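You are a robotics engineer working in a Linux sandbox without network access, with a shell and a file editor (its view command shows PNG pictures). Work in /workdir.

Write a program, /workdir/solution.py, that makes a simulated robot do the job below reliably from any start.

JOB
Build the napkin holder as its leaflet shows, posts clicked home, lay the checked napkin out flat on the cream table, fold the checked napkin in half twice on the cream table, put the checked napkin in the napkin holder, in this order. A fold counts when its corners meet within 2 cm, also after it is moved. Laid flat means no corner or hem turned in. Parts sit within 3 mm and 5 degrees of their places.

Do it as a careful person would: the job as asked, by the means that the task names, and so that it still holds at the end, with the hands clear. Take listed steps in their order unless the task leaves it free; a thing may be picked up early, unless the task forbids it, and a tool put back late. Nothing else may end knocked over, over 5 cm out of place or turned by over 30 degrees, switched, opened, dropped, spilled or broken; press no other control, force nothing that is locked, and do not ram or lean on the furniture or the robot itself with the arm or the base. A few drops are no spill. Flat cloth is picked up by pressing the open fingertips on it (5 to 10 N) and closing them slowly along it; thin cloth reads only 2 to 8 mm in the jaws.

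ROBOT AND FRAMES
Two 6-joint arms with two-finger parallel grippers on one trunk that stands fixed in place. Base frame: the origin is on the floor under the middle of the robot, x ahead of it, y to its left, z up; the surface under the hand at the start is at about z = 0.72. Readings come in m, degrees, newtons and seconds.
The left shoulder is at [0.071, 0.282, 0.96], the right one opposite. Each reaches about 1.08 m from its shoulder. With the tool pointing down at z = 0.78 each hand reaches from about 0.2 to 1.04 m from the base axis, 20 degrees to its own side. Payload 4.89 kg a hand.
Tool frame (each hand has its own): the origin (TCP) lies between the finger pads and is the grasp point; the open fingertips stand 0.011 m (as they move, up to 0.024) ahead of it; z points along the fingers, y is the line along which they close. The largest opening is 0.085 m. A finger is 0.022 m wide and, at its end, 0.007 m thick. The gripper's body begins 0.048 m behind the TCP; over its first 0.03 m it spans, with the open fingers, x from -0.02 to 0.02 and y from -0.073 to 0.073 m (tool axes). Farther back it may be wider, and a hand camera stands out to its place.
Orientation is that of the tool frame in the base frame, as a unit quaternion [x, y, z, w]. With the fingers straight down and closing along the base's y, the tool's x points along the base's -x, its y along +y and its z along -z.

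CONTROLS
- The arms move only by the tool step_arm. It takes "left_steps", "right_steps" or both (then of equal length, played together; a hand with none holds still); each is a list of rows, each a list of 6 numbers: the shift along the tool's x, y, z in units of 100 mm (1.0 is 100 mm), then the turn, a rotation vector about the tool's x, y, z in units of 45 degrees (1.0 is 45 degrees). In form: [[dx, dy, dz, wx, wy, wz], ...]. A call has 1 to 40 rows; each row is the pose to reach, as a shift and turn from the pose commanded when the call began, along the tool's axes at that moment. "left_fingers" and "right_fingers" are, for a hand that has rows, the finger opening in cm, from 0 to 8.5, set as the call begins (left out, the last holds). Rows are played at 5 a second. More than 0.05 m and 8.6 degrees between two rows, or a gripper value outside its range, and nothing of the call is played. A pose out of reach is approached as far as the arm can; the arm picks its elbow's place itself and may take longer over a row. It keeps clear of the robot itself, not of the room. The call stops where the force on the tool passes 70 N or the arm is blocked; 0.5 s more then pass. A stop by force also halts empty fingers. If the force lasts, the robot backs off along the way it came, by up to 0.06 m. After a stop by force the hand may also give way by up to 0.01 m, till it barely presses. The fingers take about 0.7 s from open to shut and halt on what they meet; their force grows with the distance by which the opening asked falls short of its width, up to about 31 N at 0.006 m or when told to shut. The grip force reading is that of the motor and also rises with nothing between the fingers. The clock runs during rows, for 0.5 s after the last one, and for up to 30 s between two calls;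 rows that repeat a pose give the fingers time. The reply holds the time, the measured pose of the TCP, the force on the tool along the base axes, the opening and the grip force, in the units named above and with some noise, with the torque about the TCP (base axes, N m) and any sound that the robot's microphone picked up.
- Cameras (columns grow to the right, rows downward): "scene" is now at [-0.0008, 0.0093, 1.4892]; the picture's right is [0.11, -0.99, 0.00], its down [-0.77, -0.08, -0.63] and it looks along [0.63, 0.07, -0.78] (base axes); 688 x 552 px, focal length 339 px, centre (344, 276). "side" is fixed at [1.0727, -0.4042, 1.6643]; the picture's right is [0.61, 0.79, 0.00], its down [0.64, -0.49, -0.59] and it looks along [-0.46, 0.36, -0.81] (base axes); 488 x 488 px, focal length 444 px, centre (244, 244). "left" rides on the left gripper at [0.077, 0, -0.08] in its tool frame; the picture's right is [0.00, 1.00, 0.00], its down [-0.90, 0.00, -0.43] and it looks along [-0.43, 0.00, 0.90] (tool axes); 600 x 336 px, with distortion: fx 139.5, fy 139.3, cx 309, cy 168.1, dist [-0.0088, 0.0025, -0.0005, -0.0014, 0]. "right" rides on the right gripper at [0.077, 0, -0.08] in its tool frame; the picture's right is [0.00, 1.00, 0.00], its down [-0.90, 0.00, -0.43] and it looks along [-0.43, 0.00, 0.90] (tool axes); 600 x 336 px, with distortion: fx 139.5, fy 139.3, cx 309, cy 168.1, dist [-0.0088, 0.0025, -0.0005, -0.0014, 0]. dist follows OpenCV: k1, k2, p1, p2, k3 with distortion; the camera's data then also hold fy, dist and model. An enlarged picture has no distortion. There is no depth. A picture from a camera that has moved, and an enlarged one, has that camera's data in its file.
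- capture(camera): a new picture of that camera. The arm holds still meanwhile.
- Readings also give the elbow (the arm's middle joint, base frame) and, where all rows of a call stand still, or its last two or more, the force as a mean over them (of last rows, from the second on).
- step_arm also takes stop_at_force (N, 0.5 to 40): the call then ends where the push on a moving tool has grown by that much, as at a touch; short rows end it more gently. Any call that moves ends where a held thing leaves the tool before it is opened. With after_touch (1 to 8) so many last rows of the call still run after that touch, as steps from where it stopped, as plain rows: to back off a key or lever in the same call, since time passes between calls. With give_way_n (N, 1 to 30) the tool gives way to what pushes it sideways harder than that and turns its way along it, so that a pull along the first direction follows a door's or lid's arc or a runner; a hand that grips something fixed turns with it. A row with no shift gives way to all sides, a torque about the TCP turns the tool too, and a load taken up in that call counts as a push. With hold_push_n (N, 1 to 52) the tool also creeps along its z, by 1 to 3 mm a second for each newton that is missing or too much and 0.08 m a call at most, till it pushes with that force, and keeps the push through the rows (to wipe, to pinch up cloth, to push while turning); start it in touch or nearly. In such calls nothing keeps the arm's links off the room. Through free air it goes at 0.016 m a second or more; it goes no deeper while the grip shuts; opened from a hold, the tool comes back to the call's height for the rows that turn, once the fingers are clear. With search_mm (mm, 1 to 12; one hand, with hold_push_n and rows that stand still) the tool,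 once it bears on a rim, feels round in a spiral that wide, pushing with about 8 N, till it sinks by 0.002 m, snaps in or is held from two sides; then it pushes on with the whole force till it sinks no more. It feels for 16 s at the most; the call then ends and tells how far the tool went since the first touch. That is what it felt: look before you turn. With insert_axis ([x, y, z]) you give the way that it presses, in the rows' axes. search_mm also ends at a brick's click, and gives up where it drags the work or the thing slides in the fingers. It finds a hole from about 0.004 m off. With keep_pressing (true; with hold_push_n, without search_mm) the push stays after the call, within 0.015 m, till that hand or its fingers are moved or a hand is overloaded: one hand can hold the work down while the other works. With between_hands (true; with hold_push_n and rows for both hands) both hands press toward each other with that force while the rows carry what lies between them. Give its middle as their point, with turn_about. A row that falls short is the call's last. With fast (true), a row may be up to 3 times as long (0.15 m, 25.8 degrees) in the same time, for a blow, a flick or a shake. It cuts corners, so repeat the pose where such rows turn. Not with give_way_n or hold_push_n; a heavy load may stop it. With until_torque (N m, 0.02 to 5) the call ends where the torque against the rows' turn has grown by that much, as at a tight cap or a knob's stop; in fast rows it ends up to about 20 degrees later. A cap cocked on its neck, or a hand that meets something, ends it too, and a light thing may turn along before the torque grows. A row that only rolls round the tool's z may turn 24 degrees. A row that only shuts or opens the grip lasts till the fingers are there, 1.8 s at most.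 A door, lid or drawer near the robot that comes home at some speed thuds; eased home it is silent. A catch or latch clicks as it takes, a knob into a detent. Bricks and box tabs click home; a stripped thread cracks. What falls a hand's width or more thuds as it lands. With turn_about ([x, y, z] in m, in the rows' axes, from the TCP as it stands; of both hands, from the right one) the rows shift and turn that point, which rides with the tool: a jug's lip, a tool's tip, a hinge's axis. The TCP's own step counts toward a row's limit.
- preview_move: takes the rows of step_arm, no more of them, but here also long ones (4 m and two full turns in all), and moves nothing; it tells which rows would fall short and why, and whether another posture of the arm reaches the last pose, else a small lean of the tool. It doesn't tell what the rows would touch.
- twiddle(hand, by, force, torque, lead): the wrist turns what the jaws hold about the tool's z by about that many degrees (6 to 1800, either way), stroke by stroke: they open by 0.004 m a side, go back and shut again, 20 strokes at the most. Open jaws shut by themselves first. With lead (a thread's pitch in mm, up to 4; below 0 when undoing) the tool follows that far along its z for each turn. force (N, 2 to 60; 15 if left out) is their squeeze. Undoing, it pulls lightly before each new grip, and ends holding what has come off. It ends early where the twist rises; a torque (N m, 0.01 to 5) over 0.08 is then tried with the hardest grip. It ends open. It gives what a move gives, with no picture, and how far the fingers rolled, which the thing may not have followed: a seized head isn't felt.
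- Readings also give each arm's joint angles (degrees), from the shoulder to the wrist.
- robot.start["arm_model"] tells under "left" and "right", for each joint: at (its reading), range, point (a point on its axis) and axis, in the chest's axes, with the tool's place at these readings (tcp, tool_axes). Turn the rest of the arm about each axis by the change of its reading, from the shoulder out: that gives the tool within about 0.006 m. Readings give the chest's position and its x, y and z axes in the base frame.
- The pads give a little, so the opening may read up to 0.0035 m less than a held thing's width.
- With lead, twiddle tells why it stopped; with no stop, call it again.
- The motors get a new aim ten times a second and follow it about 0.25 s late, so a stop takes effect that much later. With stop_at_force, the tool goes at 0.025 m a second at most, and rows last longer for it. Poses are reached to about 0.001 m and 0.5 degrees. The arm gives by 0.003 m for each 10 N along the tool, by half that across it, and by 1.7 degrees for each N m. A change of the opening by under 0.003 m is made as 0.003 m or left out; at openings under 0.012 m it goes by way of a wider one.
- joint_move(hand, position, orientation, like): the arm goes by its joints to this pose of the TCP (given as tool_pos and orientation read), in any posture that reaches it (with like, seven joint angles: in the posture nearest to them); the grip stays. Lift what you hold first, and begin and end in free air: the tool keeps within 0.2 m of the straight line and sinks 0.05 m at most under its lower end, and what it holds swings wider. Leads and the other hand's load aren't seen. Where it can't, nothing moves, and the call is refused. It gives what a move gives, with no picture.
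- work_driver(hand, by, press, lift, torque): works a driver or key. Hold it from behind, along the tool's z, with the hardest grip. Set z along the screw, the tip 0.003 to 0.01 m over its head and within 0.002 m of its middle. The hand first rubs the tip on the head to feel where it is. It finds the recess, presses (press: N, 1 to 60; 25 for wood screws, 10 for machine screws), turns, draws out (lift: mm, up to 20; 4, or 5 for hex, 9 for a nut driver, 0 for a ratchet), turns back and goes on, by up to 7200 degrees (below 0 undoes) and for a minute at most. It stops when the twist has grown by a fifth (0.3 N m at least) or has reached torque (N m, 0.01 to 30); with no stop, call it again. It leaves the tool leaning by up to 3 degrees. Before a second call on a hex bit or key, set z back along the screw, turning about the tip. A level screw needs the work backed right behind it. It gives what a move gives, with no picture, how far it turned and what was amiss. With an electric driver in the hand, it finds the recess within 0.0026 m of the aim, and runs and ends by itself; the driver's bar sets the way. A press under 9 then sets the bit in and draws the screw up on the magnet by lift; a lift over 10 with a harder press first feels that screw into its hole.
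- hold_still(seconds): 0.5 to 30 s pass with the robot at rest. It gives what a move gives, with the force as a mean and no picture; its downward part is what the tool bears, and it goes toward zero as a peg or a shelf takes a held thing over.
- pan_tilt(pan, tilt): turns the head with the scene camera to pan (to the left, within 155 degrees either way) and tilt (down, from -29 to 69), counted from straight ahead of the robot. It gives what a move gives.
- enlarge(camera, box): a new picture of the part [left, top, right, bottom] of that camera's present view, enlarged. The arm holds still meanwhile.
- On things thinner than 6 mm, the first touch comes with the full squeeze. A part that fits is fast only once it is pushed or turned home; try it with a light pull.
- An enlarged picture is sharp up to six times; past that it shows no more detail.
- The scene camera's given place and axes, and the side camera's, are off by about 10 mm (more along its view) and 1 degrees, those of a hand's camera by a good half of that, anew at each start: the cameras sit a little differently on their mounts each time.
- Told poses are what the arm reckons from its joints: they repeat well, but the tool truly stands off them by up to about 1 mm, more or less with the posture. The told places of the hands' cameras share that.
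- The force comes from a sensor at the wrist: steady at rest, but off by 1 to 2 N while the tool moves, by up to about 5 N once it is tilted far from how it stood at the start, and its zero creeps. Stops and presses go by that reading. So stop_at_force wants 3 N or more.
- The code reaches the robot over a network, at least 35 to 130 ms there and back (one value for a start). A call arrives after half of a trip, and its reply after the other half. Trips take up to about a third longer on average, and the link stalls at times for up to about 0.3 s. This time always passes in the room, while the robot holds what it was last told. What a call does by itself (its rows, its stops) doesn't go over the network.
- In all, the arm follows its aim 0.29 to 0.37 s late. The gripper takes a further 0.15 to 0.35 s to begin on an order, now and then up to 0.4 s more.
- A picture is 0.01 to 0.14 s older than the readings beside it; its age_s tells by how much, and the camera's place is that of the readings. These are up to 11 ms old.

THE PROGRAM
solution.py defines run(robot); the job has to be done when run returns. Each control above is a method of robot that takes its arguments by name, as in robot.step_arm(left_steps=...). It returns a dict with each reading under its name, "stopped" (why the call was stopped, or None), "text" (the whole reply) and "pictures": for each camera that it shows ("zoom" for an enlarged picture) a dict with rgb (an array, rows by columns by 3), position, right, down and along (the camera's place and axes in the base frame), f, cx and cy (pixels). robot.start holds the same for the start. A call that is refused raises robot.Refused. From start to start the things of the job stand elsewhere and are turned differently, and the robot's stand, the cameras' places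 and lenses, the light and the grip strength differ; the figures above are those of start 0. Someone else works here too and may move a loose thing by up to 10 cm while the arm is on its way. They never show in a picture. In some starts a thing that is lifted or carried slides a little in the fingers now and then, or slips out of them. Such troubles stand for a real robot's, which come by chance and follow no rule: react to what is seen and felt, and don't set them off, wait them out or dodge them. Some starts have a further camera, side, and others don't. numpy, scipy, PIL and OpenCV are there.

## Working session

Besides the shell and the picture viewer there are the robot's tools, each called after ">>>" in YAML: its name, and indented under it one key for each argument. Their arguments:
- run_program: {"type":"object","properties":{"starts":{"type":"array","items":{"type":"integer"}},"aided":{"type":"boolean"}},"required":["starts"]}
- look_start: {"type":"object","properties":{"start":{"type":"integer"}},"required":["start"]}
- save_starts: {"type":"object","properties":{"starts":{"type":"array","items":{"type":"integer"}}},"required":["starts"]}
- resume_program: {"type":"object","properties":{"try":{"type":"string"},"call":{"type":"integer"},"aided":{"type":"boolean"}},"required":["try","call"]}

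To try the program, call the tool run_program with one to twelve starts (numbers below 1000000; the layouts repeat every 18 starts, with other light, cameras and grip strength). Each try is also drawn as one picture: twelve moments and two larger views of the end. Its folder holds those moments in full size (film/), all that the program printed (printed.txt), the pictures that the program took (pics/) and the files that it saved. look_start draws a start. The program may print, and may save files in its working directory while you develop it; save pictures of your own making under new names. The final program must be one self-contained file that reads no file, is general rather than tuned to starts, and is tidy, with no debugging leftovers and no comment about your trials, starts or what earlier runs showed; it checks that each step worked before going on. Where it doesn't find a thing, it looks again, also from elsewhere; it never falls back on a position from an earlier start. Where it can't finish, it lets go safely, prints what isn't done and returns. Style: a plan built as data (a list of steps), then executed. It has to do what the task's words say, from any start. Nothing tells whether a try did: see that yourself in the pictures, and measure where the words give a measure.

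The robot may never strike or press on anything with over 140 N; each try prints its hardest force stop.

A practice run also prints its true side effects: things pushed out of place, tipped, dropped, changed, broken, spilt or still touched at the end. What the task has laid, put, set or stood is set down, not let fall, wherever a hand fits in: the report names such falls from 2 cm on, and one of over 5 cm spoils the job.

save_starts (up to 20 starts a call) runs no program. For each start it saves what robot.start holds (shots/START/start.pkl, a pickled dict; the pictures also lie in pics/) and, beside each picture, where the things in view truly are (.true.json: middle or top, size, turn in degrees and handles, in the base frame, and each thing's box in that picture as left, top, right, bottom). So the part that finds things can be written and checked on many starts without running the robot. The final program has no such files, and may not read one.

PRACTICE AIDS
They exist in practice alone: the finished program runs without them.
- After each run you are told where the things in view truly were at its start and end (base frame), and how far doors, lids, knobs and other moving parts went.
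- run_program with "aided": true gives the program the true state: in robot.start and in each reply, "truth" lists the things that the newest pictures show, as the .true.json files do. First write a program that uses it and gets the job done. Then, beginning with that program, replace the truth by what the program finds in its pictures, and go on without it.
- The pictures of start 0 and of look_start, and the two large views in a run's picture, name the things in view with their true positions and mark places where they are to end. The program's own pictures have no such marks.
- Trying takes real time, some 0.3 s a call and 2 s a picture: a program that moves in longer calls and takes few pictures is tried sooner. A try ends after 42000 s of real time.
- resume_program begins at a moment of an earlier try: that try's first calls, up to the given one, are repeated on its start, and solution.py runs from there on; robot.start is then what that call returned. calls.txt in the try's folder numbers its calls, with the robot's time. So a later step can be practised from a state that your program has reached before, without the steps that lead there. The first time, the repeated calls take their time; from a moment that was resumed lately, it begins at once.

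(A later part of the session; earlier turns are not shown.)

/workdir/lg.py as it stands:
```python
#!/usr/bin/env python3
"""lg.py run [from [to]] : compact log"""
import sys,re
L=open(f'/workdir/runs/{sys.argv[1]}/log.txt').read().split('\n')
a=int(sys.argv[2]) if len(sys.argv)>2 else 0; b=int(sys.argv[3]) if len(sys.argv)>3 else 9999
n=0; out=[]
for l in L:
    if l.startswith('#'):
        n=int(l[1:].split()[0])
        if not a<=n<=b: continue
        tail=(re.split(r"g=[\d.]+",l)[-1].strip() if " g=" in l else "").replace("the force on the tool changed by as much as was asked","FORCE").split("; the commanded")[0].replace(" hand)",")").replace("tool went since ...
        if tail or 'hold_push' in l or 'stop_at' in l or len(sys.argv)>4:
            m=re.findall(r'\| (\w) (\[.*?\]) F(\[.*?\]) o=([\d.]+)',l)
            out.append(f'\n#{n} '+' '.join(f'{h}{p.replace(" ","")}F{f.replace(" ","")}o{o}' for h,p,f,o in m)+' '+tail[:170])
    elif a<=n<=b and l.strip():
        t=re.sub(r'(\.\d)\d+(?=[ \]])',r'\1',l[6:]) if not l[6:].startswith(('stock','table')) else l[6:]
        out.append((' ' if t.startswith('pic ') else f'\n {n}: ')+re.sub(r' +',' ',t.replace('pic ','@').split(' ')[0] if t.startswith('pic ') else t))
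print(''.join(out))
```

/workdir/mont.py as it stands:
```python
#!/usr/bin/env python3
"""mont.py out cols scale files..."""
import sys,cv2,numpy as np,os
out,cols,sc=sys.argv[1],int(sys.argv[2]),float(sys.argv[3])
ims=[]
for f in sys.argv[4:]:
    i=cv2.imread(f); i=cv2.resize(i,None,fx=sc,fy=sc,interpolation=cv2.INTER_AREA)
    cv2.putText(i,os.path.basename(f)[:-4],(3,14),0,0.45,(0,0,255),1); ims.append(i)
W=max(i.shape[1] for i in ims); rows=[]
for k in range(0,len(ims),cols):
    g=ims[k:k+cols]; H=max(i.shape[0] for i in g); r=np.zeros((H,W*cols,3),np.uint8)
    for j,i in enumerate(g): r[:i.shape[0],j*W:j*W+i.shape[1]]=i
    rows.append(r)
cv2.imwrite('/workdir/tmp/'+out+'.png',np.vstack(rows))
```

View /workdir/tmp/out.png

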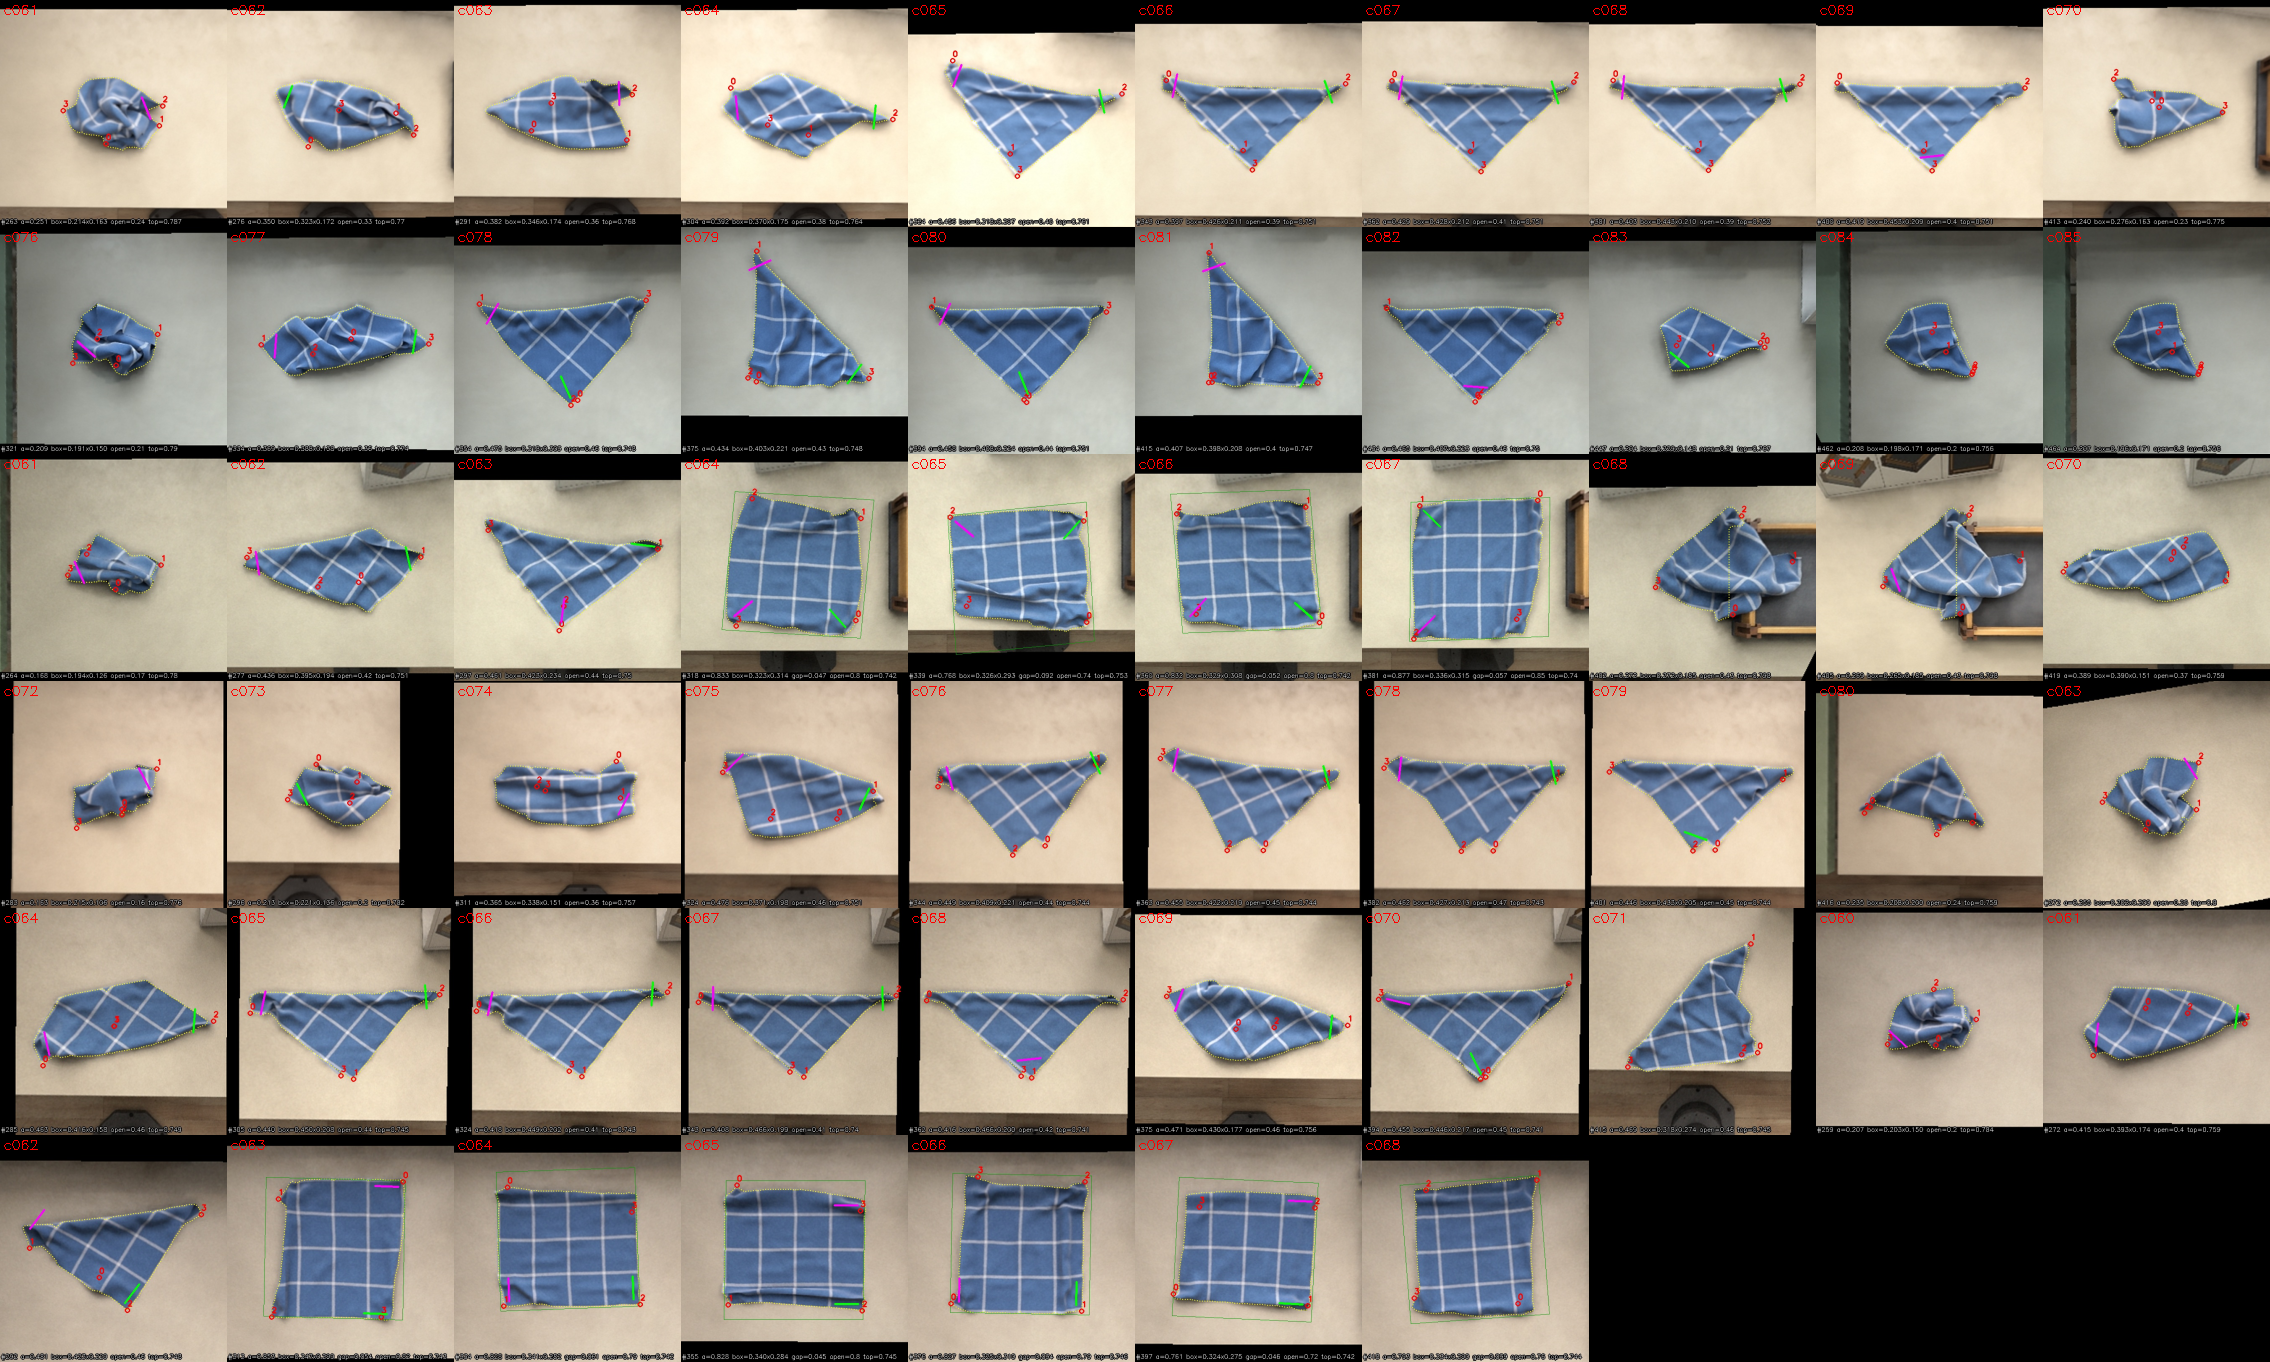

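```bash
cd /workdir && for n in 55 57 58 59 61 63 65 70; do echo "=== $n"; grep -E ">> (cloth|plan|pinch|span)" runs/059_start$n/log.txt | grep -A3 "plan sq" | grep -v "^--" | sed -E 's/box=[^ ]+ //; s/top=[^ ]+ //' | cut -c7-120 | paste - - - - | sed -E 's/plan sq [0-9.]+ [0-9.]+//; s/ run [^\t]*//' | cut -c1-230; done; cat src/dev.py
```

```text
=== 55
  spin -48 way 0 share 0.0	pinch [(0.0019, 9.1), (0.004, 16.5)]	span 0.237 0.271	cloth 71 #361 a=0.461 open=0.45  d=[292, 306, 310, 284, 31, 440] z=[1, 25, 2, 19]
  spin 2 way 0 share 0.0	pinch [(0.0015, 24.2), (0.0031, 35.1)]	span 0.228 0.258	cloth 72 #382 a=0.455 open=0.45  d=[264, 311, 309, 282, 60, 442] z=[1, 23, 9, 17]
  spin 2 way 0 share 0.0	pinch [(0.0019, 27.2), (0.0031, 33.4)]	span 0.223 0.25	cloth 73 #403 a=0.458 open=0.44  d=[257, 313, 306, 295, 61, 439] z=[1, 24, 9, 11]
  spin 2 way 0 share 0.0	pinch [(0.0019, 31.2), (0.0031, 18.6)]	span 0.219 0.251	cloth 74 #424 a=0.458 open=0.45  d=[261, 317, 297, 296, 56, 442] z=[0, 18, 2, 7]
=== 57
  spin -45 way 90 share 1.0	pinch [(0.0018, 42.0), (0.0018, 35.6)]	span 0.226 0.259	cloth 66 #326 a=0.909 gap=0.025 open=0.88  d=[302, 314, 321, 327, 436, 457] z=[1, 1, 1, 1]
  spin -9 way 0 share 1.0	pinch [(0.0021, 41.4), (0.0021, 40.3)]	span 0.17 0.207	cloth 67 #347 a=0.879 gap=0.043 open=0.85  d=[296, 320, 296, 255, 431, 391] z=[1, 2, 1, 2]
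  spin -89 way 0 share 1.0	pinch [(0.0021, 25.9), (0.0021, 26.1)]	span 0.178 0.223	cloth 68 #368 a=0.956 gap=0.037 open=0.92  d=[309, 276, 312, 327, 415, 448] z=[3, 1, 1, 1]
 flip spin -12 way 90 share 0.5	pinch [(0.0021, 30.1), (0.0021, 40.3)]		
=== 58
  spin -48 way 180 share 1.0	pinch [(0.0029, 25.0), (0.0025, 13.8)]	span 0.258 0.293	cloth 65 #326 a=0.525 open=0.51  d=[321, 308, 280, 326, 48, 425] z=[1, 1, 3, 1]
  spin -4 way 90 share 1.0	pinch [(0.0021, 15.0), (0.0021, 19.2)]	span 0.285 0.31	cloth 66 #347 a=0.915 gap=0.031 open=0.88  d=[324, 326, 285, 322, 462, 426] z=[1, 2, 1, 1]
  spin -12 way -90 share 1.0	pinch [(0.0097, 20.2), (0.0025, 5.1)]	span 0.277 0.308	cloth 68 #394 a=0.825 gap=0.046 open=0.78  d=[248, 293, 266, 336, 412, 399] z=[1, 1, 1, 1]
  spin 1 way 90 share 1.0	pinch [(0.0021, 18.2), (0.0021, 19.4)]	span 0.3 0.33	cloth 69 #415 a=0.735 gap=0.074 open=0.7  d=[213, 311, 162, 335, 367, 378] z=[1, 10, 1, 4]
  spin -2 way -90 share 1.0	pinch [(0.0021, 14.5), (0.0025, 16.0)]	span 0.277 0.309	cloth 70 #436 a=0.794 gap=0.074 open=0.76  d=[270, 319, 167, 333, 342, 429] z=[1, 9, 1, 1]
  spin 0 way 90 share 1.0	pinch [(0.0021, 25.9), (0.0025, 15.4)]	span 0.289 0.317	cloth 71 #457 a=0.811 gap=0.049 open=0.78  d=[276, 319, 220, 322, 398, 410] z=[1, 9, 2, 4]
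=== 59
  spin -44 way 90 share 0.0	pinch [(0.0021, 32.6), (0.0021, 34.7)]	span 0.222 0.261	cloth 63 #334 a=0.918 gap=0.024 open=0.89  d=[316, 312, 314, 296, 409, 465] z=[1, 1, 4, 1]
=== 61
  spin -48 way 90 share 0.5	pinch [(0.002, 25.4), (0.0027, 27.5)]	span 0.207 0.24	cloth 79 #375 a=0.434 open=0.43  d=[311, 303, 288, 268, 22, 404] z=[2, 14, 4, 4]
  spin -46 way 90 share 0	pinch [(0.0015, 30.5), (0.0025, 39.6)]	span 0.211 0.247	cloth 81 #415 a=0.407 open=0.4  d=[309, 308, 252, 260, 8, 404] z=[1, 9, 3, 2]
=== 63
  spin 50 way -90 share 0.0	pinch [(0.0021, 26.1), (0.0025, 24.8)]	span 0.193 0.24	cloth 64 #318 a=0.833 gap=0.047 open=0.8  d=[243, 263, 305, 285, 381, 392] z=[5, 9, 1, 1]
  spin 6 way 180 share 0.0	pinch [(0.0021, 15.2), (0.0021, 18.9)]	span 0.176 0.223	cloth 65 #339 a=0.768 gap=0.092 open=0.74  d=[242, 319, 216, 289, 410, 345] z=[1, 17, 1, 1]
  spin -4 way 0 share 0.0	pinch [(0.0015, 18.9), (0.0021, 19.3)]	span 0.205 0.239	cloth 66 #360 a=0.832 gap=0.052 open=0.8  d=[278, 308, 243, 295, 427, 365] z=[1, 20, 5, 1]
  spin 85 way -90 share 0.0	pinch [(0.0021, 13.9), (0.0087, 26.1)]	span 0.23 0.267	cloth 67 #381 a=0.877 gap=0.057 open=0.85  d=[282, 318, 249, 287, 443, 356] z=[1, 18, 1, 1]
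  spin -92 way 0 share 0.0	pinch [(0.0015, 25.9), (0.0021, 24.5)]	span 0.203 0.235	cloth 68 #402 a=0.272 open=0.43  d=[192, 165, 266, 195, 236, 333] z=[1, 27, 1, 1]
=== 65
  spin 44 way 180 share 1.0	pinch [(0.0027, 20.8), (0.0023, 23.7)]	span 0.176 0.229	cloth 71 #415 a=0.469 open=0.46  d=[260, 265, 273, 311, 39, 414] z=[10, 1, 4, 2]
=== 70
  spin -53 way 90 share 1.0	pinch [(0.0016, 39.1), (0.0019, 33.9)]	span 0.274 0.307	cloth 63 #313 a=0.853 gap=0.054 open=0.82  d=[300, 281, 261, 327, 449, 373] z=[18, 4, 1, 1]
  spin 92 way 0 share 1.0	pinch [(0.0051, 28.1), (0.0019, 25.2)]	span 0.291 0.315	cloth 64 #334 a=0.828 gap=0.061 open=0.79  d=[283, 325, 221, 302, 422, 378] z=[1, 5, 1, 2]
  spin -2 way 180 share 1.0	pinch [(0.0024, 33.4), (0.0019, 41.4)]	span 0.28 0.302	cloth 65 #355 a=0.828 gap=0.045 open=0.8  d=[286, 319, 238, 300, 422, 387] z=[2, 1, 1, 4]
  spin 90 way 0 share 1.0	pinch [(0.0024, 33.8), (0.0024, 33.8)]	span 0.219 0.254	cloth 66 #376 a=0.827 gap=0.034 open=0.79  d=[312, 308, 255, 309, 431, 404] z=[9, 1, 1, 1]
  spin 1 way 180 share 1.0	pinch [(0.0019, 41.6), (0.0019, 33.2)]	span 0.261 0.297	cloth 67 #397 a=0.761 gap=0.046 open=0.72  d=[321, 234, 275, 216, 394, 349] z=[1, 1, 1, 1]
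  spin 92 way 0 share 1.0	pinch [(0.0029, 16.6), (0.0029, 30.9)]	span 0.229 0.254	cloth 68 #418 a=0.793 gap=0.039 open=0.76  d=[297, 265, 259, 247, 348, 405] z=[1, 1, 1, 1]
import os, time, pickle
np.set_printoptions(precision=4, suppress=True, linewidth=150)
START = int(os.getcwd().split('start')[-1].split('_')[0]) if 'start' in os.getcwd() else -1
T0 = time.time()
_call = Rig.call
def _logged(self, name, **k):
    r = _call(self, name, **k)
    self.n = getattr(self, 'n', 0) + 1
    extra = [l for l in r['text'].split('\n') if not l.startswith(('t:', 'left_', 'right_', 'chest', 'head', 'left j', 'right j')) and 'times; it has' not in l]
    with open('log.txt', 'a') as f:
        f.write(f"#{self.n} t={self.state['t']} real={time.time()-T0:.0f} {name} " + str({a: (len(b) if a.endswith('_steps') else b) for a, b in k.items()}) + ''.join(
            f" | {h[0]} {self.state[h+'_tool_pos']} F{self.state[h+'_ft_force']} o={self.state[h+'_opening']} g={self.state[h+'_gripper_force']}" for h in HANDS if h + '_steps' in k) + ' ' + ' / '.join(extra) + '\n')
    return r
Rig.call = _logged
def note(*a):
    with open('log.txt', 'a') as f:
        print('   >>', *a, file=f)
def truth(rig, name):
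    return [t for t in rig.state.get('truth', []) if t['name'] == name]
def snap(rig, cam, p, rad, tag):
    "dev picture about world point p"
    if cam in HANDS:
        c = dict(f=139.5, cx=309, cy=168); d = apply(np.linalg.inv(rig.tool(cam)), p) - vec(.077, 0, -.08)
        v = vec(d[1], d @ vec(-.903, 0, -.43), d @ vec(-.43, 0, .903)); W, H = 600, 336
    else:
        if not hasattr(rig, 'sc') or rig.sc[0] != rig.state['head pan, tilt']:
            rig.sc = rig.state['head pan, tilt'], rig.call('capture', camera='scene')['pictures']['scene']
        c = rig.sc[1]; d = p - c['position']; v = vec(d @ c['right'], d @ c['down'], d @ c['along']); H, W = c['rgb'].shape[:2]
    u = c['cx'] + c['f'] * v[0] / v[2]; w = c['cy'] + c['f'] * v[1] / v[2]; r = c['f'] * rad / v[2]
    rx = min(r * W / H, W / 2); r = min(r, H / 2); u = np.clip(u, rx, W - rx); w = np.clip(w, r, H - r)
    pic = rig.call('enlarge', camera=cam, box=[int(u - rx), int(w - r), int(u + rx), int(w + r)])['pictures']['zoom']
    cv2.imwrite(f's{rig.n:03d}_{tag}.png', pic['rgb'][:, :, ::-1])
    return pic
def dbg(view, tag, *things):
    global DBG
    DBG = globals().get('DBG', 0) + 1
    k = 2 if tag == 'stock' else 1
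    im = cv2.resize(view.rgb, None, fx=k, fy=k, interpolation=cv2.INTER_CUBIC)
    for shape, frame in things:
        for p in visible_edges(view, shape, frame, [t for t in things if t[0] is not shape])[1]:
            cv2.circle(im, (int((p[0] * k + (k - 1) / 2) * 8), int((p[1] * k + (k - 1) / 2) * 8)), 5, (0, 255, 0), -1, cv2.LINE_AA, 3)
    cv2.imwrite(f'd{DBG:03d}_{tag}.jpg', im[:, :, ::-1])
    pickle.dump((dict(rgb=view.rgb, told=view.told, frame=view.frame, f=view.f, centre=view.centre, white=view.white, fingers=[(s.boxes, f) for s, f in view.fingers]), [(s.boxes, f) for s, f in things]), open(f'd{DBG:03d}_{tag}.pkl', 'wb'))
    note('pic', DBG, tag)
LAST = {}
def _px(napkin, p):
    c = napkin.plan.cells(p); return int((napkin.plan.count - c[1]) * 2), int((napkin.plan.count - c[0]) * 2)
def dbg_cloth(bench, view, napkin, whole):
    global DBG
    DBG = globals().get('DBG', 0) + 1
    t = truth(bench.rig, 'checked napkin'); t = t[0] if t else None
    pickle.dump((dict(rgb=view.rgb, told=view.told, frame=view.frame, f=view.f, centre=view.centre, white=view.white, fingers=[(s.boxes, f) for s, f in view.fingers]), []), open(f'd{DBG:03d}_cloth.pkl', 'wb'))
    pickle.dump(dict(truth=t, table=bench.table, holder=bench.holder, spot=bench.spot, trail=bench.trail, back=(bench.back, bench.back_end), middle=None if napkin is None else napkin.middle, call=bench.rig.n, fitted=list(bench.fitted), eyes={h: (e.mount, e.trim, e.white, e.lens.f, e.lens.centre) for h, e in bench.eyes.items()}, more={k: v for k, v in vars(bench).items() if k not in ('rig', 'eyes', 'fitted', 'loose', 'load')}), open(f'd{DBG:03d}_state.pk', 'wb'))
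    if napkin is None:
        cv2.imwrite(f'c{DBG:03d}.jpg', view.rgb[:, :, ::-1]); return note('pic', DBG, 'no napkin')
    im = np.nan_to_num(napkin.plan.draw(view, view.rgb.astype(np.float32)))[::-1, ::-1, ::-1].astype(np.uint8)
    im = cv2.resize(im, None, fx=2, fy=2, interpolation=cv2.INTER_CUBIC)
    for p in napkin.rim[::3]: cv2.circle(im, _px(napkin, p), 1, (0, 255, 255), -1)
    sq = napkin.share > 0.6
    if sq: cv2.polylines(im, [np.array([_px(napkin, p) for p in napkin.corners])], True, (0, 160, 0), 1)
    for k, p in enumerate(t['own_corners'] if t else []): cv2.circle(im, _px(napkin, np.array(p)), 5, (0, 0, 255), 2); cv2.putText(im, str(k), _px(napkin, np.array(p) + (0.01, 0, 0)), 0, 0.6, (0, 0, 255), 2)
    _, a, b = napkin.box()
    text = f"#{bench.rig.n} a={napkin.share:.3f} box={norm(a):.3f}x{norm(b):.3f}" + (f" gap={max(g[0] for g in napkin.gaps()):.3f}" if sq else '') + (f" open={t['lies_open']} top={t['top_z']}" if t else '')
    u, v = _px(napkin, napkin.middle); u, v = np.clip(u, 270, 630), np.clip(v, 270, 630)
    LAST.update(im=im, napkin=napkin, name=f'c{DBG:03d}.jpg', crop=(slice(v - 270, v + 270), slice(u - 270, u + 270)))
    cv2.putText(im, text, (u - 268, v + 262), 0, 0.48, (0, 0, 0), 3); cv2.putText(im, text, (u - 268, v + 262), 0, 0.48, (255, 255, 255), 1)
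    cv2.imwrite(LAST['name'], im[LAST['crop']])
    c = np.array(t['own_corners']) if t else None
    note('cloth', DBG, text, '' if whole else 'CUT', '' if t is None else f"d={[round(1000 * norm(c[i] - c[j])) for i, j in ((0, 1), (1, 2), (2, 3), (3, 0), (0, 2), (1, 3))]} z={(1000 * (c[:, 2] - TABLE)).round().astype(int).tolist()}")
def dbg_plan(tag, tools):
    for hand, T in tools.items():
        p = apply(T, UP * 0.02); y = T[:3, 1] * (0.008 if tag == 'sweep' else 0.028)
        if LAST:
            cv2.line(LAST['im'], _px(LAST['napkin'], p - y), _px(LAST['napkin'], p + y), (255, 0, 255) if hand == 'left' else (0, 255, 0), 3)
            cv2.imwrite(LAST['name'], LAST['im'][LAST['crop']])
    note(tag, [(h[0], T[:2, 3].round(3).tolist(), round(swing_and_yaw(T[:3, :3])[1]), round(np.degrees(np.arccos(min(1, -T[2, 2]))))) for h, T in tools.items()])
def dbg_map(free):
    cv2.imwrite('map.png', cv2.resize(free[::-1, ::-1].astype(np.uint8) * 255, None, fx=2, fy=2, interpolation=cv2.INTER_NEAREST))
def dbg_hands(bench, tag, hands, box=(195, 90, 425, 280)):
    if not DETAIL: return
    for h in hands:
        pic = bench.rig.call('enlarge', camera=h, box=list(box))['pictures']['zoom']
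        cv2.imwrite(f's{bench.rig.n:03d}{h[0]}_{tag}.jpg', pic['rgb'][:, 60:-60, ::-1])
        t = truth(bench.rig, 'checked napkin')
        if t:
            c = np.array(t[0]['own_corners']); k = apply(np.linalg.inv(bench.rig.tool(h)), c) * 1000
            note(tag, 'o', bench.rig.opening(h), ((c - (0, 0, TABLE)) * 1000).round().astype(int).tolist(), 'd', [round(1000 * norm(c[i] - c[j])) for i, j in ((0, 1), (1, 2), (2, 3), (3, 0), (0, 2), (1, 3))], 'tool', k[np.linalg.norm(k, axis=1) < 50].round().astype(int).tolist())
DETAIL = True
CAP = 5400
def dbg_cap():
    if time.time() - T0 > CAP: raise TimeUp()
class TimeUp(Exception): pass

def _lenient(self, length, width):
    _, long, short = self.box()
    return -0.04 < norm(long) - length < 0.05 and -0.04 < norm(short) - width < 0.05
Outline.measures = _lenient
CAP = 2700

def dbg_flat(napkin, tries):
    return napkin.flat
def dbg_hang(bench):
    if not DETAIL: return
    rig = bench.rig; p = (rig.place('left') + rig.place('right')) / 2 - UP * 0.17
    if 'side' in rig.robot.start['pictures']:
        c = rig.robot.start['pictures']['side']; d = p - c['position']; v = vec(d @ c['right'], d @ c['down'], d @ c['along'])
        r = c['f'] * 0.3 / v[2]; u, w = (np.clip(c[k] + c['f'] * v[i] / v[2], r, 488 - r) for i, k in enumerate(('cx', 'cy')))
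        pic = rig.call('enlarge', camera='side', box=[int(u - r), int(w - r), int(u + r), int(w + r)])['pictures']['zoom']
        cv2.imwrite(f's{rig.n:03d}s_hang.jpg', pic['rgb'][:, :, ::-1])
    try: snap(rig, 'scene', p, 0.25, 'hang')
    except Exception as e: note('snap', e)
SLANT, SQUARING = [(45, 1.0), (25, 1.0), (90, 1.0), (45, 0.0)][START % 4]
```

```bash
cd /workdir && ./mont.py out 6 0.62 runs/059_start{57,58,59,63,70}/s*s_hang.jpg
```

```text
(no output)
```

View /workdir/tmp/out.png

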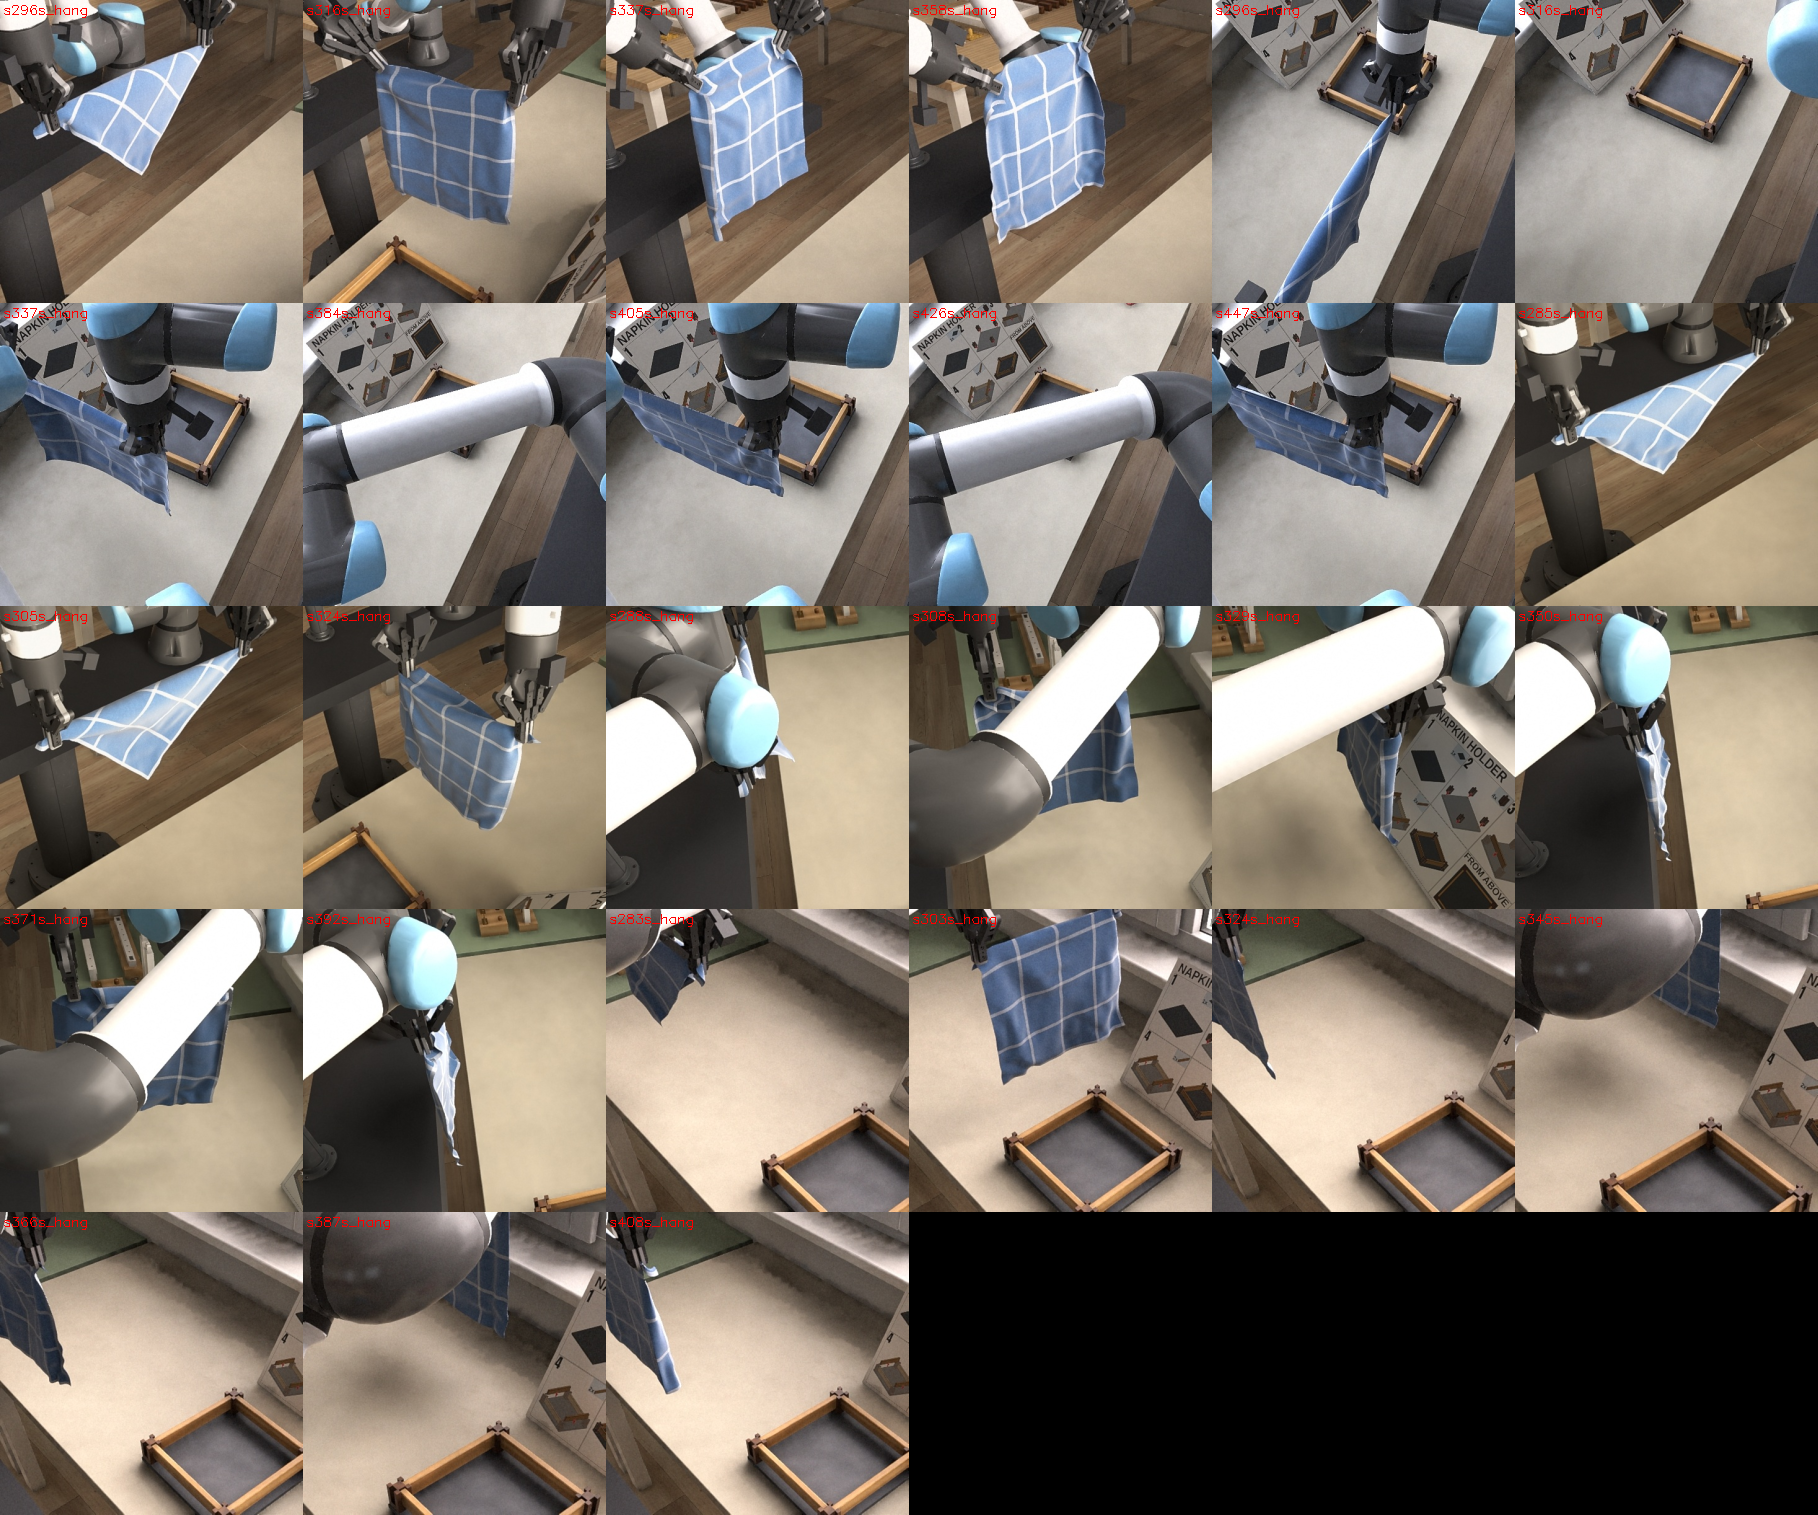

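```bash
cd /workdir && ./lg.py 059_start59 313 375 2>/dev/null | cut -c1-210 || cat lg.py
```

```text
 313: cloth 62 #313 a=0.4 box=0.449x0.2 open=0.4 top=0.7 d=[309, 318, 320, 283, 39, 454] z=[14, 8, 19, 7]
 313: round [('l', [0.788, 0.2], 63, 0), ('r', [0.623, 0.0], 90, 0)]
 313: plan sq 0.9 0.6 spin -44 way 90 share 0.0 run 0.0 [0.6 0.1]
#318 l[0.7883,0.2123,0.7433]F[-0.4,-0.9,0.6]o0.0504 r[0.623,0.0195,0.7435]F[0.2,0.1,1.5]o0.0504 
#319 l[0.7884,0.212,0.7403]F[-1.2,-0.3,7.1]o0.0504 r[0.6234,0.0194,0.7421]F[-1.2,-0.9,5.3]o0.0504 
#320 l[0.7879,0.2125,0.7436]F[-1.1,0.3,6.7]o0.0061 r[0.6479,0.0194,0.746]F[-2.5,-0.4,6.5]o0.0057 
 321: pinch [(0.0021, 32.6), (0.0021, 34.7)]
#323 l[0.8163,-0.0648,1.1205]F[-1.9,-0.1,-0.7]o0.0021 r[0.5659,-0.1153,1.1193]F[1.3,-0.1,-0.7]o0.0021 stopped in row 7 (left): FORCE
 323: span 0.2 0.261
 327: laid o 0.0 [[824, 45, 1], [853, 333, 16], [551, 279, 1], [530, 7, 1]] d [290, 307, 273, 296, 360, 459] tool [[-33, 5, 17]]
 328: laid o 0.0 [[824, 45, 1], [852, 333, 16], [551, 279, 1], [530, 7, 1]] d [290, 306, 273, 296, 360, 458] tool [[3, 18, 31]]
#329 l[0.8236,0.3172,0.7449]F[-3.2,0.0,3.2]o0.0017 r[0.5661,0.2692,0.7456]F[2.2,-0.8,8.5]o0.0021 
#330 l[0.8114,0.3517,0.7366]F[-0.5,-1.9,5.2]o0.0703 r[0.5396,0.2946,0.7365]F[0.8,-0.4,7.0]o0.0708 
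 334: cloth 63 #334 a=0.9 box=0.330x0.3 gap=0.0 open=0.8 top=0.7 d=[316, 312, 314, 296, 409, 465] z=[1, 1, 4, 1]
 334: sweep [('l', [0.588, 0.2], 0, 0)]
#337 l[0.5875,0.2822,0.7461]F[-0.1,-0.1,0.4]o0.0137 
#338 l[0.5881,0.2818,0.7452]F[-0.9,0.1,6.2]o0.0137 
#339 l[0.5871,0.3162,0.7312]F[0.2,-2.0,3.4]o0.0853 
 340: sweep [('l', [0.797, 0.3], 3, 0)]
#343 l[0.7969,0.3048,0.7459]F[-0.2,0.6,0.4]o0.0141 
#344 l[0.7974,0.3044,0.7448]F[-1.3,0.0,7.2]o0.0141 
#345 l[0.7953,0.3395,0.7321]F[-1.6,-0.6,7.2]o0.084 
 346: sweep [('l', [0.801, 0.0], 61, 0)]
#349 l[0.8019,0.0688,0.7458]F[-0.6,-0.2,0.6]o0.0141 
#350 l[0.8024,0.069,0.7449]F[-1.1,0.1,7.1]o0.0141 
#351 l[0.8326,0.0514,0.7316]F[-0.8,0.8,3.8]o0.0844 
 352: sweep [('l', [0.569, 0.0], -46, 0)]
#355 l[0.5692,0.0462,0.7458]F[-0.2,-0.5,1.0]o0.0137 
#356 l[0.5694,0.0461,0.7451]F[-0.4,0.3,5.4]o0.0137 
#357 l[0.5447,0.022,0.7326]F[0.5,0.3,0.2]o0.084 
 360: cloth 64 #360 a=0.9 box=0.337x0.3 gap=0.0 open=0.9 top=0.7 d=[325, 323, 331, 306, 430, 478] z=[1, 2, 3, 1]
 360: sweep [('l', [0.549, 0.3], 71, 0)]
#363 l[0.5495,0.3008,0.7465]F[-0.3,-0.2,0.7]o0.0145 
#364 l[0.5497,0.3009,0.745]F[-1.5,-0.7,6.5]o0.0145 
#365 l[0.5167,0.3125,0.7329]F[-0.2,-0.5,1.2]o0.084 
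 366: sweep [('l', [0.814, 0.0], 63, 0)]
#369 l[0.8142,0.0838,0.7464]F[0.0,-0.4,1.0]o0.0141 
#370 l[0.8145,0.0836,0.7448]F[-1.1,0.2,6.8]o0.0141 
#371 l[0.8453,0.0687,0.7312]F[-1.2,1.1,6.2]o0.0848 
 374: cloth 65 #374 a=0.9 box=0.337x0.3 gap=0.0 open=0.9 top=0.7 d=[333, 330, 331, 330, 460, 477] z=[1, 1, 5, 1]
 374: STEP fold the napkin in half 1967
 374: fold [('l', [0.814, 0.2], 10, 0), ('r', [0.549, 0.1], 10, 0)]
 374: plan 0.5 spin -12 way -90 lean 35 [0.6 0.0]
```

```bash
cd /workdir && cat src/core.py src/main.py
```

```text
import collections
import functools
import itertools
import re

import cv2
import numpy as np
from scipy import ndimage, optimize
from scipy.spatial.transform import Rotation

HANDS = ("left", "right")
TABLE = 0.72
UP = np.array([0.0, 0.0, 1.0])
DOWN = np.diag([-1.0, 1.0, -1.0])
TIP = 0.024


class Trouble(Exception):
    """A step did not work out."""


# ---------------------------------------------------------------- geometry

def vec(*values):
    return np.array(values, float)


def norm(v):
    return float(np.linalg.norm(v))


def unit(v):
    return np.asarray(v, float) / max(norm(v), 1e-12)


def at_height(p, z):
    return vec(p[0], p[1], z)


def heading(v):
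    return float(np.degrees(np.arctan2(v[1], v[0])))


def direction(degrees):
    return vec(np.cos(np.radians(degrees)), np.sin(np.radians(degrees)), 0)


def wrap(degrees, period=360.0):
    return (degrees + period / 2) % period - period / 2


def rotation(rotvec):
    return cv2.Rodrigues(np.asarray(rotvec, float))[0]


def turn(axis, degrees):
    return rotation(unit(axis) * np.radians(degrees))


def pose(position, axes=None):
    frame = np.eye(4)
    frame[:3, 3] = position
    if axes is not None:
        frame[:3, :3] = axes
    return frame


def shifted(frame, shift):
    return pose(frame[:3, 3] + shift, frame[:3, :3])


def apply(frame, points):
    return np.asarray(points) @ frame[:3, :3].T + frame[:3, 3]


def facing(yaw, tilt=0.0, lean=0.0):
    """Tool axes: fingers down and the camera's back towards `yaw`; `tilt` swings the fingertips
    forward about the closing line, `lean` swings them to the left."""
    return turn(UP, yaw) @ turn((1, 0, 0), lean) @ turn((0, 1, 0), -tilt) @ DOWN


def swing_and_yaw(axes):
    pivot = np.cross(-UP, axes[:, 2])
    swing = unit(pivot) * np.arctan2(norm(pivot), -axes[2, 2])
    return swing, heading(-(rotation(-swing) @ axes)[:, 0])


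# ---------------------------------------------------------------- the arms

class Arm:
    """Closed-form inverse kinematics of one arm, elbow up, from the robot's own arm model."""

    def __init__(self, name, start):
        model = start["arm_model"][name]
        points = np.array(model["point"]) + start["chest position"]
        across = unit(model["axis"][1])
        flat = [p - across * (p @ across) for p in points]
        self.mirror = vec(1, -1 if name == "left" else 1, 1)
        self.root = points[0]
        self.upper, self.fore = norm(flat[3] - flat[1]), norm(flat[4] - flat[3])
        self.side = abs((points[5] - points[0]) @ across)
        self.wrist = abs((points[6] - points[5]) @ unit(model["axis"][5]))
        self.hand = abs((np.array(model["tcp"]) - model["point"][5]) @ unit(model["axis"][6]))
        self.limits = np.delete(np.array(model["range"]), 2, 0)

    def solve(self, frame):
        """Joint angles and the places of shoulder, elbow, forearm's end and two wrist joints."""
        x, z = frame[:3, 0] * self.mirror, frame[:3, 2] * self.mirror
        centre = (frame[:3, 3] - self.root) * self.mirror - z * self.hand
        if np.hypot(*centre[:2]) < self.side + 0.05:
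            return None
        pan = heading(centre) - np.degrees(np.arcsin(self.side / np.hypot(*centre[:2])))
        out, across = direction(pan), direction(pan + 90)
        link = unit(np.cross(z, across))
        end = centre - link * self.wrist - across * self.side
        bend = (end @ end - self.upper ** 2 - self.fore ** 2) / (2 * self.upper * self.fore)
        if abs(bend) >= 1:
            return None
        elbow = np.arccos(bend)
        lift = np.arctan2(end @ out, end[2]) - np.arctan2(self.fore * np.sin(elbow), self.upper + self.fore * bend)
        pitch = np.degrees(lift + elbow) - wrap(np.degrees(np.arctan2(link @ out, link[2])) - 90)
        roll = np.degrees(np.arctan2(np.cross(x, link) @ z, -x @ link))
        angles = vec(pan, np.degrees(lift), np.degrees(elbow), pitch, np.degrees(np.arccos(z @ across)), roll)
        knee = self.upper * (out * np.sin(lift) + UP * np.cos(lift))
        places = np.array([across * self.side, knee, end, end + across * self.side, centre])
        return angles, places * self.mirror + self.root

    def margin(self, frame):
        """Degrees left to the nearest joint limit or singular posture; below 0 if out of reach."""
        solution = self.solve(frame)
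        if solution is None:
            return -90.0
        q = solution[0]
        return float(min((q - self.limits[:, 0]).min(), (self.limits[:, 1] - q).min(),
                         q[2] - 10, q[4] - 20, 160 - q[4]))

    def yaw(self, frame):
        """The tool's yaw, counted so that a straight change of it keeps the last joint in range."""
        yaw = swing_and_yaw(frame[:3, :3])[1]
        solution = self.solve(frame)
        rough = heading(frame[:3, 3] - self.root) if solution is None else \
            (solution[0][0] - solution[0][5]) * self.mirror[1]
        return rough + wrap(yaw - rough)

    def line(self, begin, end):
        """The pose as a function of the share of the way, and the turn in degrees."""
        swings = [swing_and_yaw(f[:3, :3])[0] for f in (begin, end)]
        yaws = [self.yaw(f) for f in (begin, end)]

        def between(s):
            axes = rotation(swings[0] + s * (swings[1] - swings[0])) @ facing(yaws[0] + s * (yaws[1] - yaws[0]))
            return pose(begin[:3, 3] + s * (end[:3, 3] - begin[:3, 3]), axes)

        stops = [between(s)[:3, :3] for s in np.linspace(0, 1, 5)]
        return between, 4 * max(np.degrees(Rotation.from_matrix(a.T @ b).magnitude())
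                                for a, b in zip(stops, stops[1:]))


class Rig:
    """The robot's calls, in poses of the base frame."""

    def __init__(self, robot):
        self.robot = robot
        self.state, self.snaps = dict(robot.start), 0
        self.arms = {hand: Arm(hand, robot.start) for hand in HANDS}

    def call(self, name, **arguments):
        reply = getattr(self.robot, name)(**arguments)
        self.state.update(reply)
        self.snaps += bool(re.search(r"heard:.*(snap|click)", reply["text"]))
        return reply

    def tool(self, hand):
        return pose(self.state[hand + "_tool_pos"], Rotation.from_quat(self.state[hand + "_orientation"]).as_matrix())

    def place(self, hand):
        return np.array(self.state[hand + "_tool_pos"])

    def force(self, hand):
        return np.array(self.state[hand + "_ft_force"])

    def opening(self, hand):
        return self.state[hand + "_opening"]

    def rows(self, paths, speed):
        """Cut the hands' paths, which have equally many stops, into rows that they play together."""
        rows = {hand: [] for hand in paths}
        last = {hand: self.tool(hand) for hand in paths}
        for stops in zip(*paths.values()):
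            goal = dict(zip(paths, stops))
            lines = {hand: self.arms[hand].line(last[hand], goal[hand]) for hand in paths}
            count = max(max(norm(goal[h][:3, 3] - last[h][:3, 3]) * 5 / speed, lines[h][1] / 8.2) for h in paths)
            count = max(1, int(np.ceil(count - 0.02)))
            for hand in paths:
                rows[hand] += [lines[hand][0](k / count) for k in range(1, count + 1)]
            last = goal
        return rows

    def follow(self, paths, speed=0.24, fingers=None, rest=0, **options):
        """Move along straight pieces at `speed` (m/s); `fingers` is an opening in m."""
        rows = self.rows(paths, speed)
        rows = {hand: frames + frames[-1:] * rest for hand, frames in rows.items()}
        origin = {hand: self.tool(hand) for hand in paths}
        for first in range(0, len(next(iter(rows.values()))), 40):
            arguments = dict(options)
            for hand, frames in rows.items():
                steps = [np.linalg.inv(origin[hand]) @ frame for frame in frames[first:first + 40]]
                arguments[hand + "_steps"] = [
                    np.r_[s[:3, 3] * 10, Rotation.from_matrix(s[:3, :3]).as_rotvec() * 4 / np.pi].tolist()
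                    for s in steps]
                origin[hand] = origin[hand] @ steps[-1]
                if fingers is not None:
                    arguments[hand + "_fingers"] = 100 * float(fingers)
            reply = self.call("step_arm", **arguments)
            if reply["stopped"]:
                break
        return reply

    def move(self, hand, *stops, **options):
        return self.follow({hand: stops}, **options)

    def nudge(self, hand, shift, **options):
        return self.move(hand, shifted(self.tool(hand), shift), **options)

    def stay(self, hands, rows=2, fingers=None, **options):
        for hand in [hands] if isinstance(hands, str) else hands:
            options[hand + "_steps"] = [[0.0] * 6] * rows
            if fingers is not None:
                options[hand + "_fingers"] = 100 * float(fingers)
        return self.call("step_arm", **options)


# ---------------------------------------------------------------- the plan

Step = collections.namedtuple("Step", "name action arguments recovery attempts")


def recover_part(bench):
    sort_out_parts(bench)


def recover_napkin(bench):
    """Put the cloth down; tells the step to go back to if its folds are lost."""
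    bench.seen = None
    free_hands(bench)
    return LAY_FLAT if bench.folds < 0 else None


def clear_hands(bench):
    for hand in HANDS:
        bench.park(hand)


LAY_FLAT = Step("lay the napkin out flat", lay_flat, (), recover_napkin, 2)
PLAN = [
    Step("find the base and its parts", get_bearings, (), None, 3),
    Step("click the far left post home", fit_part, (("post", 0),), recover_part, 5),
    Step("click the far right post home", fit_part, (("post", 3),), recover_part, 5),
    Step("click the near left post home", fit_part, (("post", 1),), recover_part, 5),
    Step("click the near right post home", fit_part, (("post", 2),), recover_part, 5),
    Step("slide the left slat in", fit_part, (LEFT_SLAT,), recover_part, 5),
    Step("slide the right slat in", fit_part, (RIGHT_SLAT,), recover_part, 5),
    Step("slide the near slat in", fit_part, (NEAR_SLAT,), recover_part, 5),
    Step("slide the far slat in", fit_part, (FAR_SLAT,), recover_part, 5),
    Step("make room for the napkin", make_room, (), None, 3),
    LAY_FLAT,
    Step("fold the napkin in half", fold_once, (), recover_napkin, 5),
    Step("fold the napkin in half again", fold_again, (), recover_napkin, 5),
    Step("put the napkin in the holder", put_away, (), recover_napkin, 4),
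    Step("take the hands away", clear_hands, (), None, 2),
]


def run(robot):
    bench, failures, index, recovery = Bench(robot), collections.Counter(), 0, None
    while index < len(PLAN):
        step = PLAN[index]
        try:
            earlier, recovery = recovery and recovery(bench), None
            if earlier:
                index = PLAN.index(earlier)
                continue
            note('STEP', step.name, round(time.time() - T0))
            step.action(bench, *step.arguments)
            index += 1
        except TimeUp:
            return print('TIME UP in', step.name)
        except (Trouble, robot.Refused) as trouble:
            print(f"{step.name}: {trouble}")
            note('TROUBLE', trouble)
            failures[index] += 1
            recovery = step.recovery
            if failures[index] >= step.attempts:
                print("Not done:", "; ".join(step.name for step in PLAN[index:]))
                return
    print("Done.", round(time.time() - T0))
```

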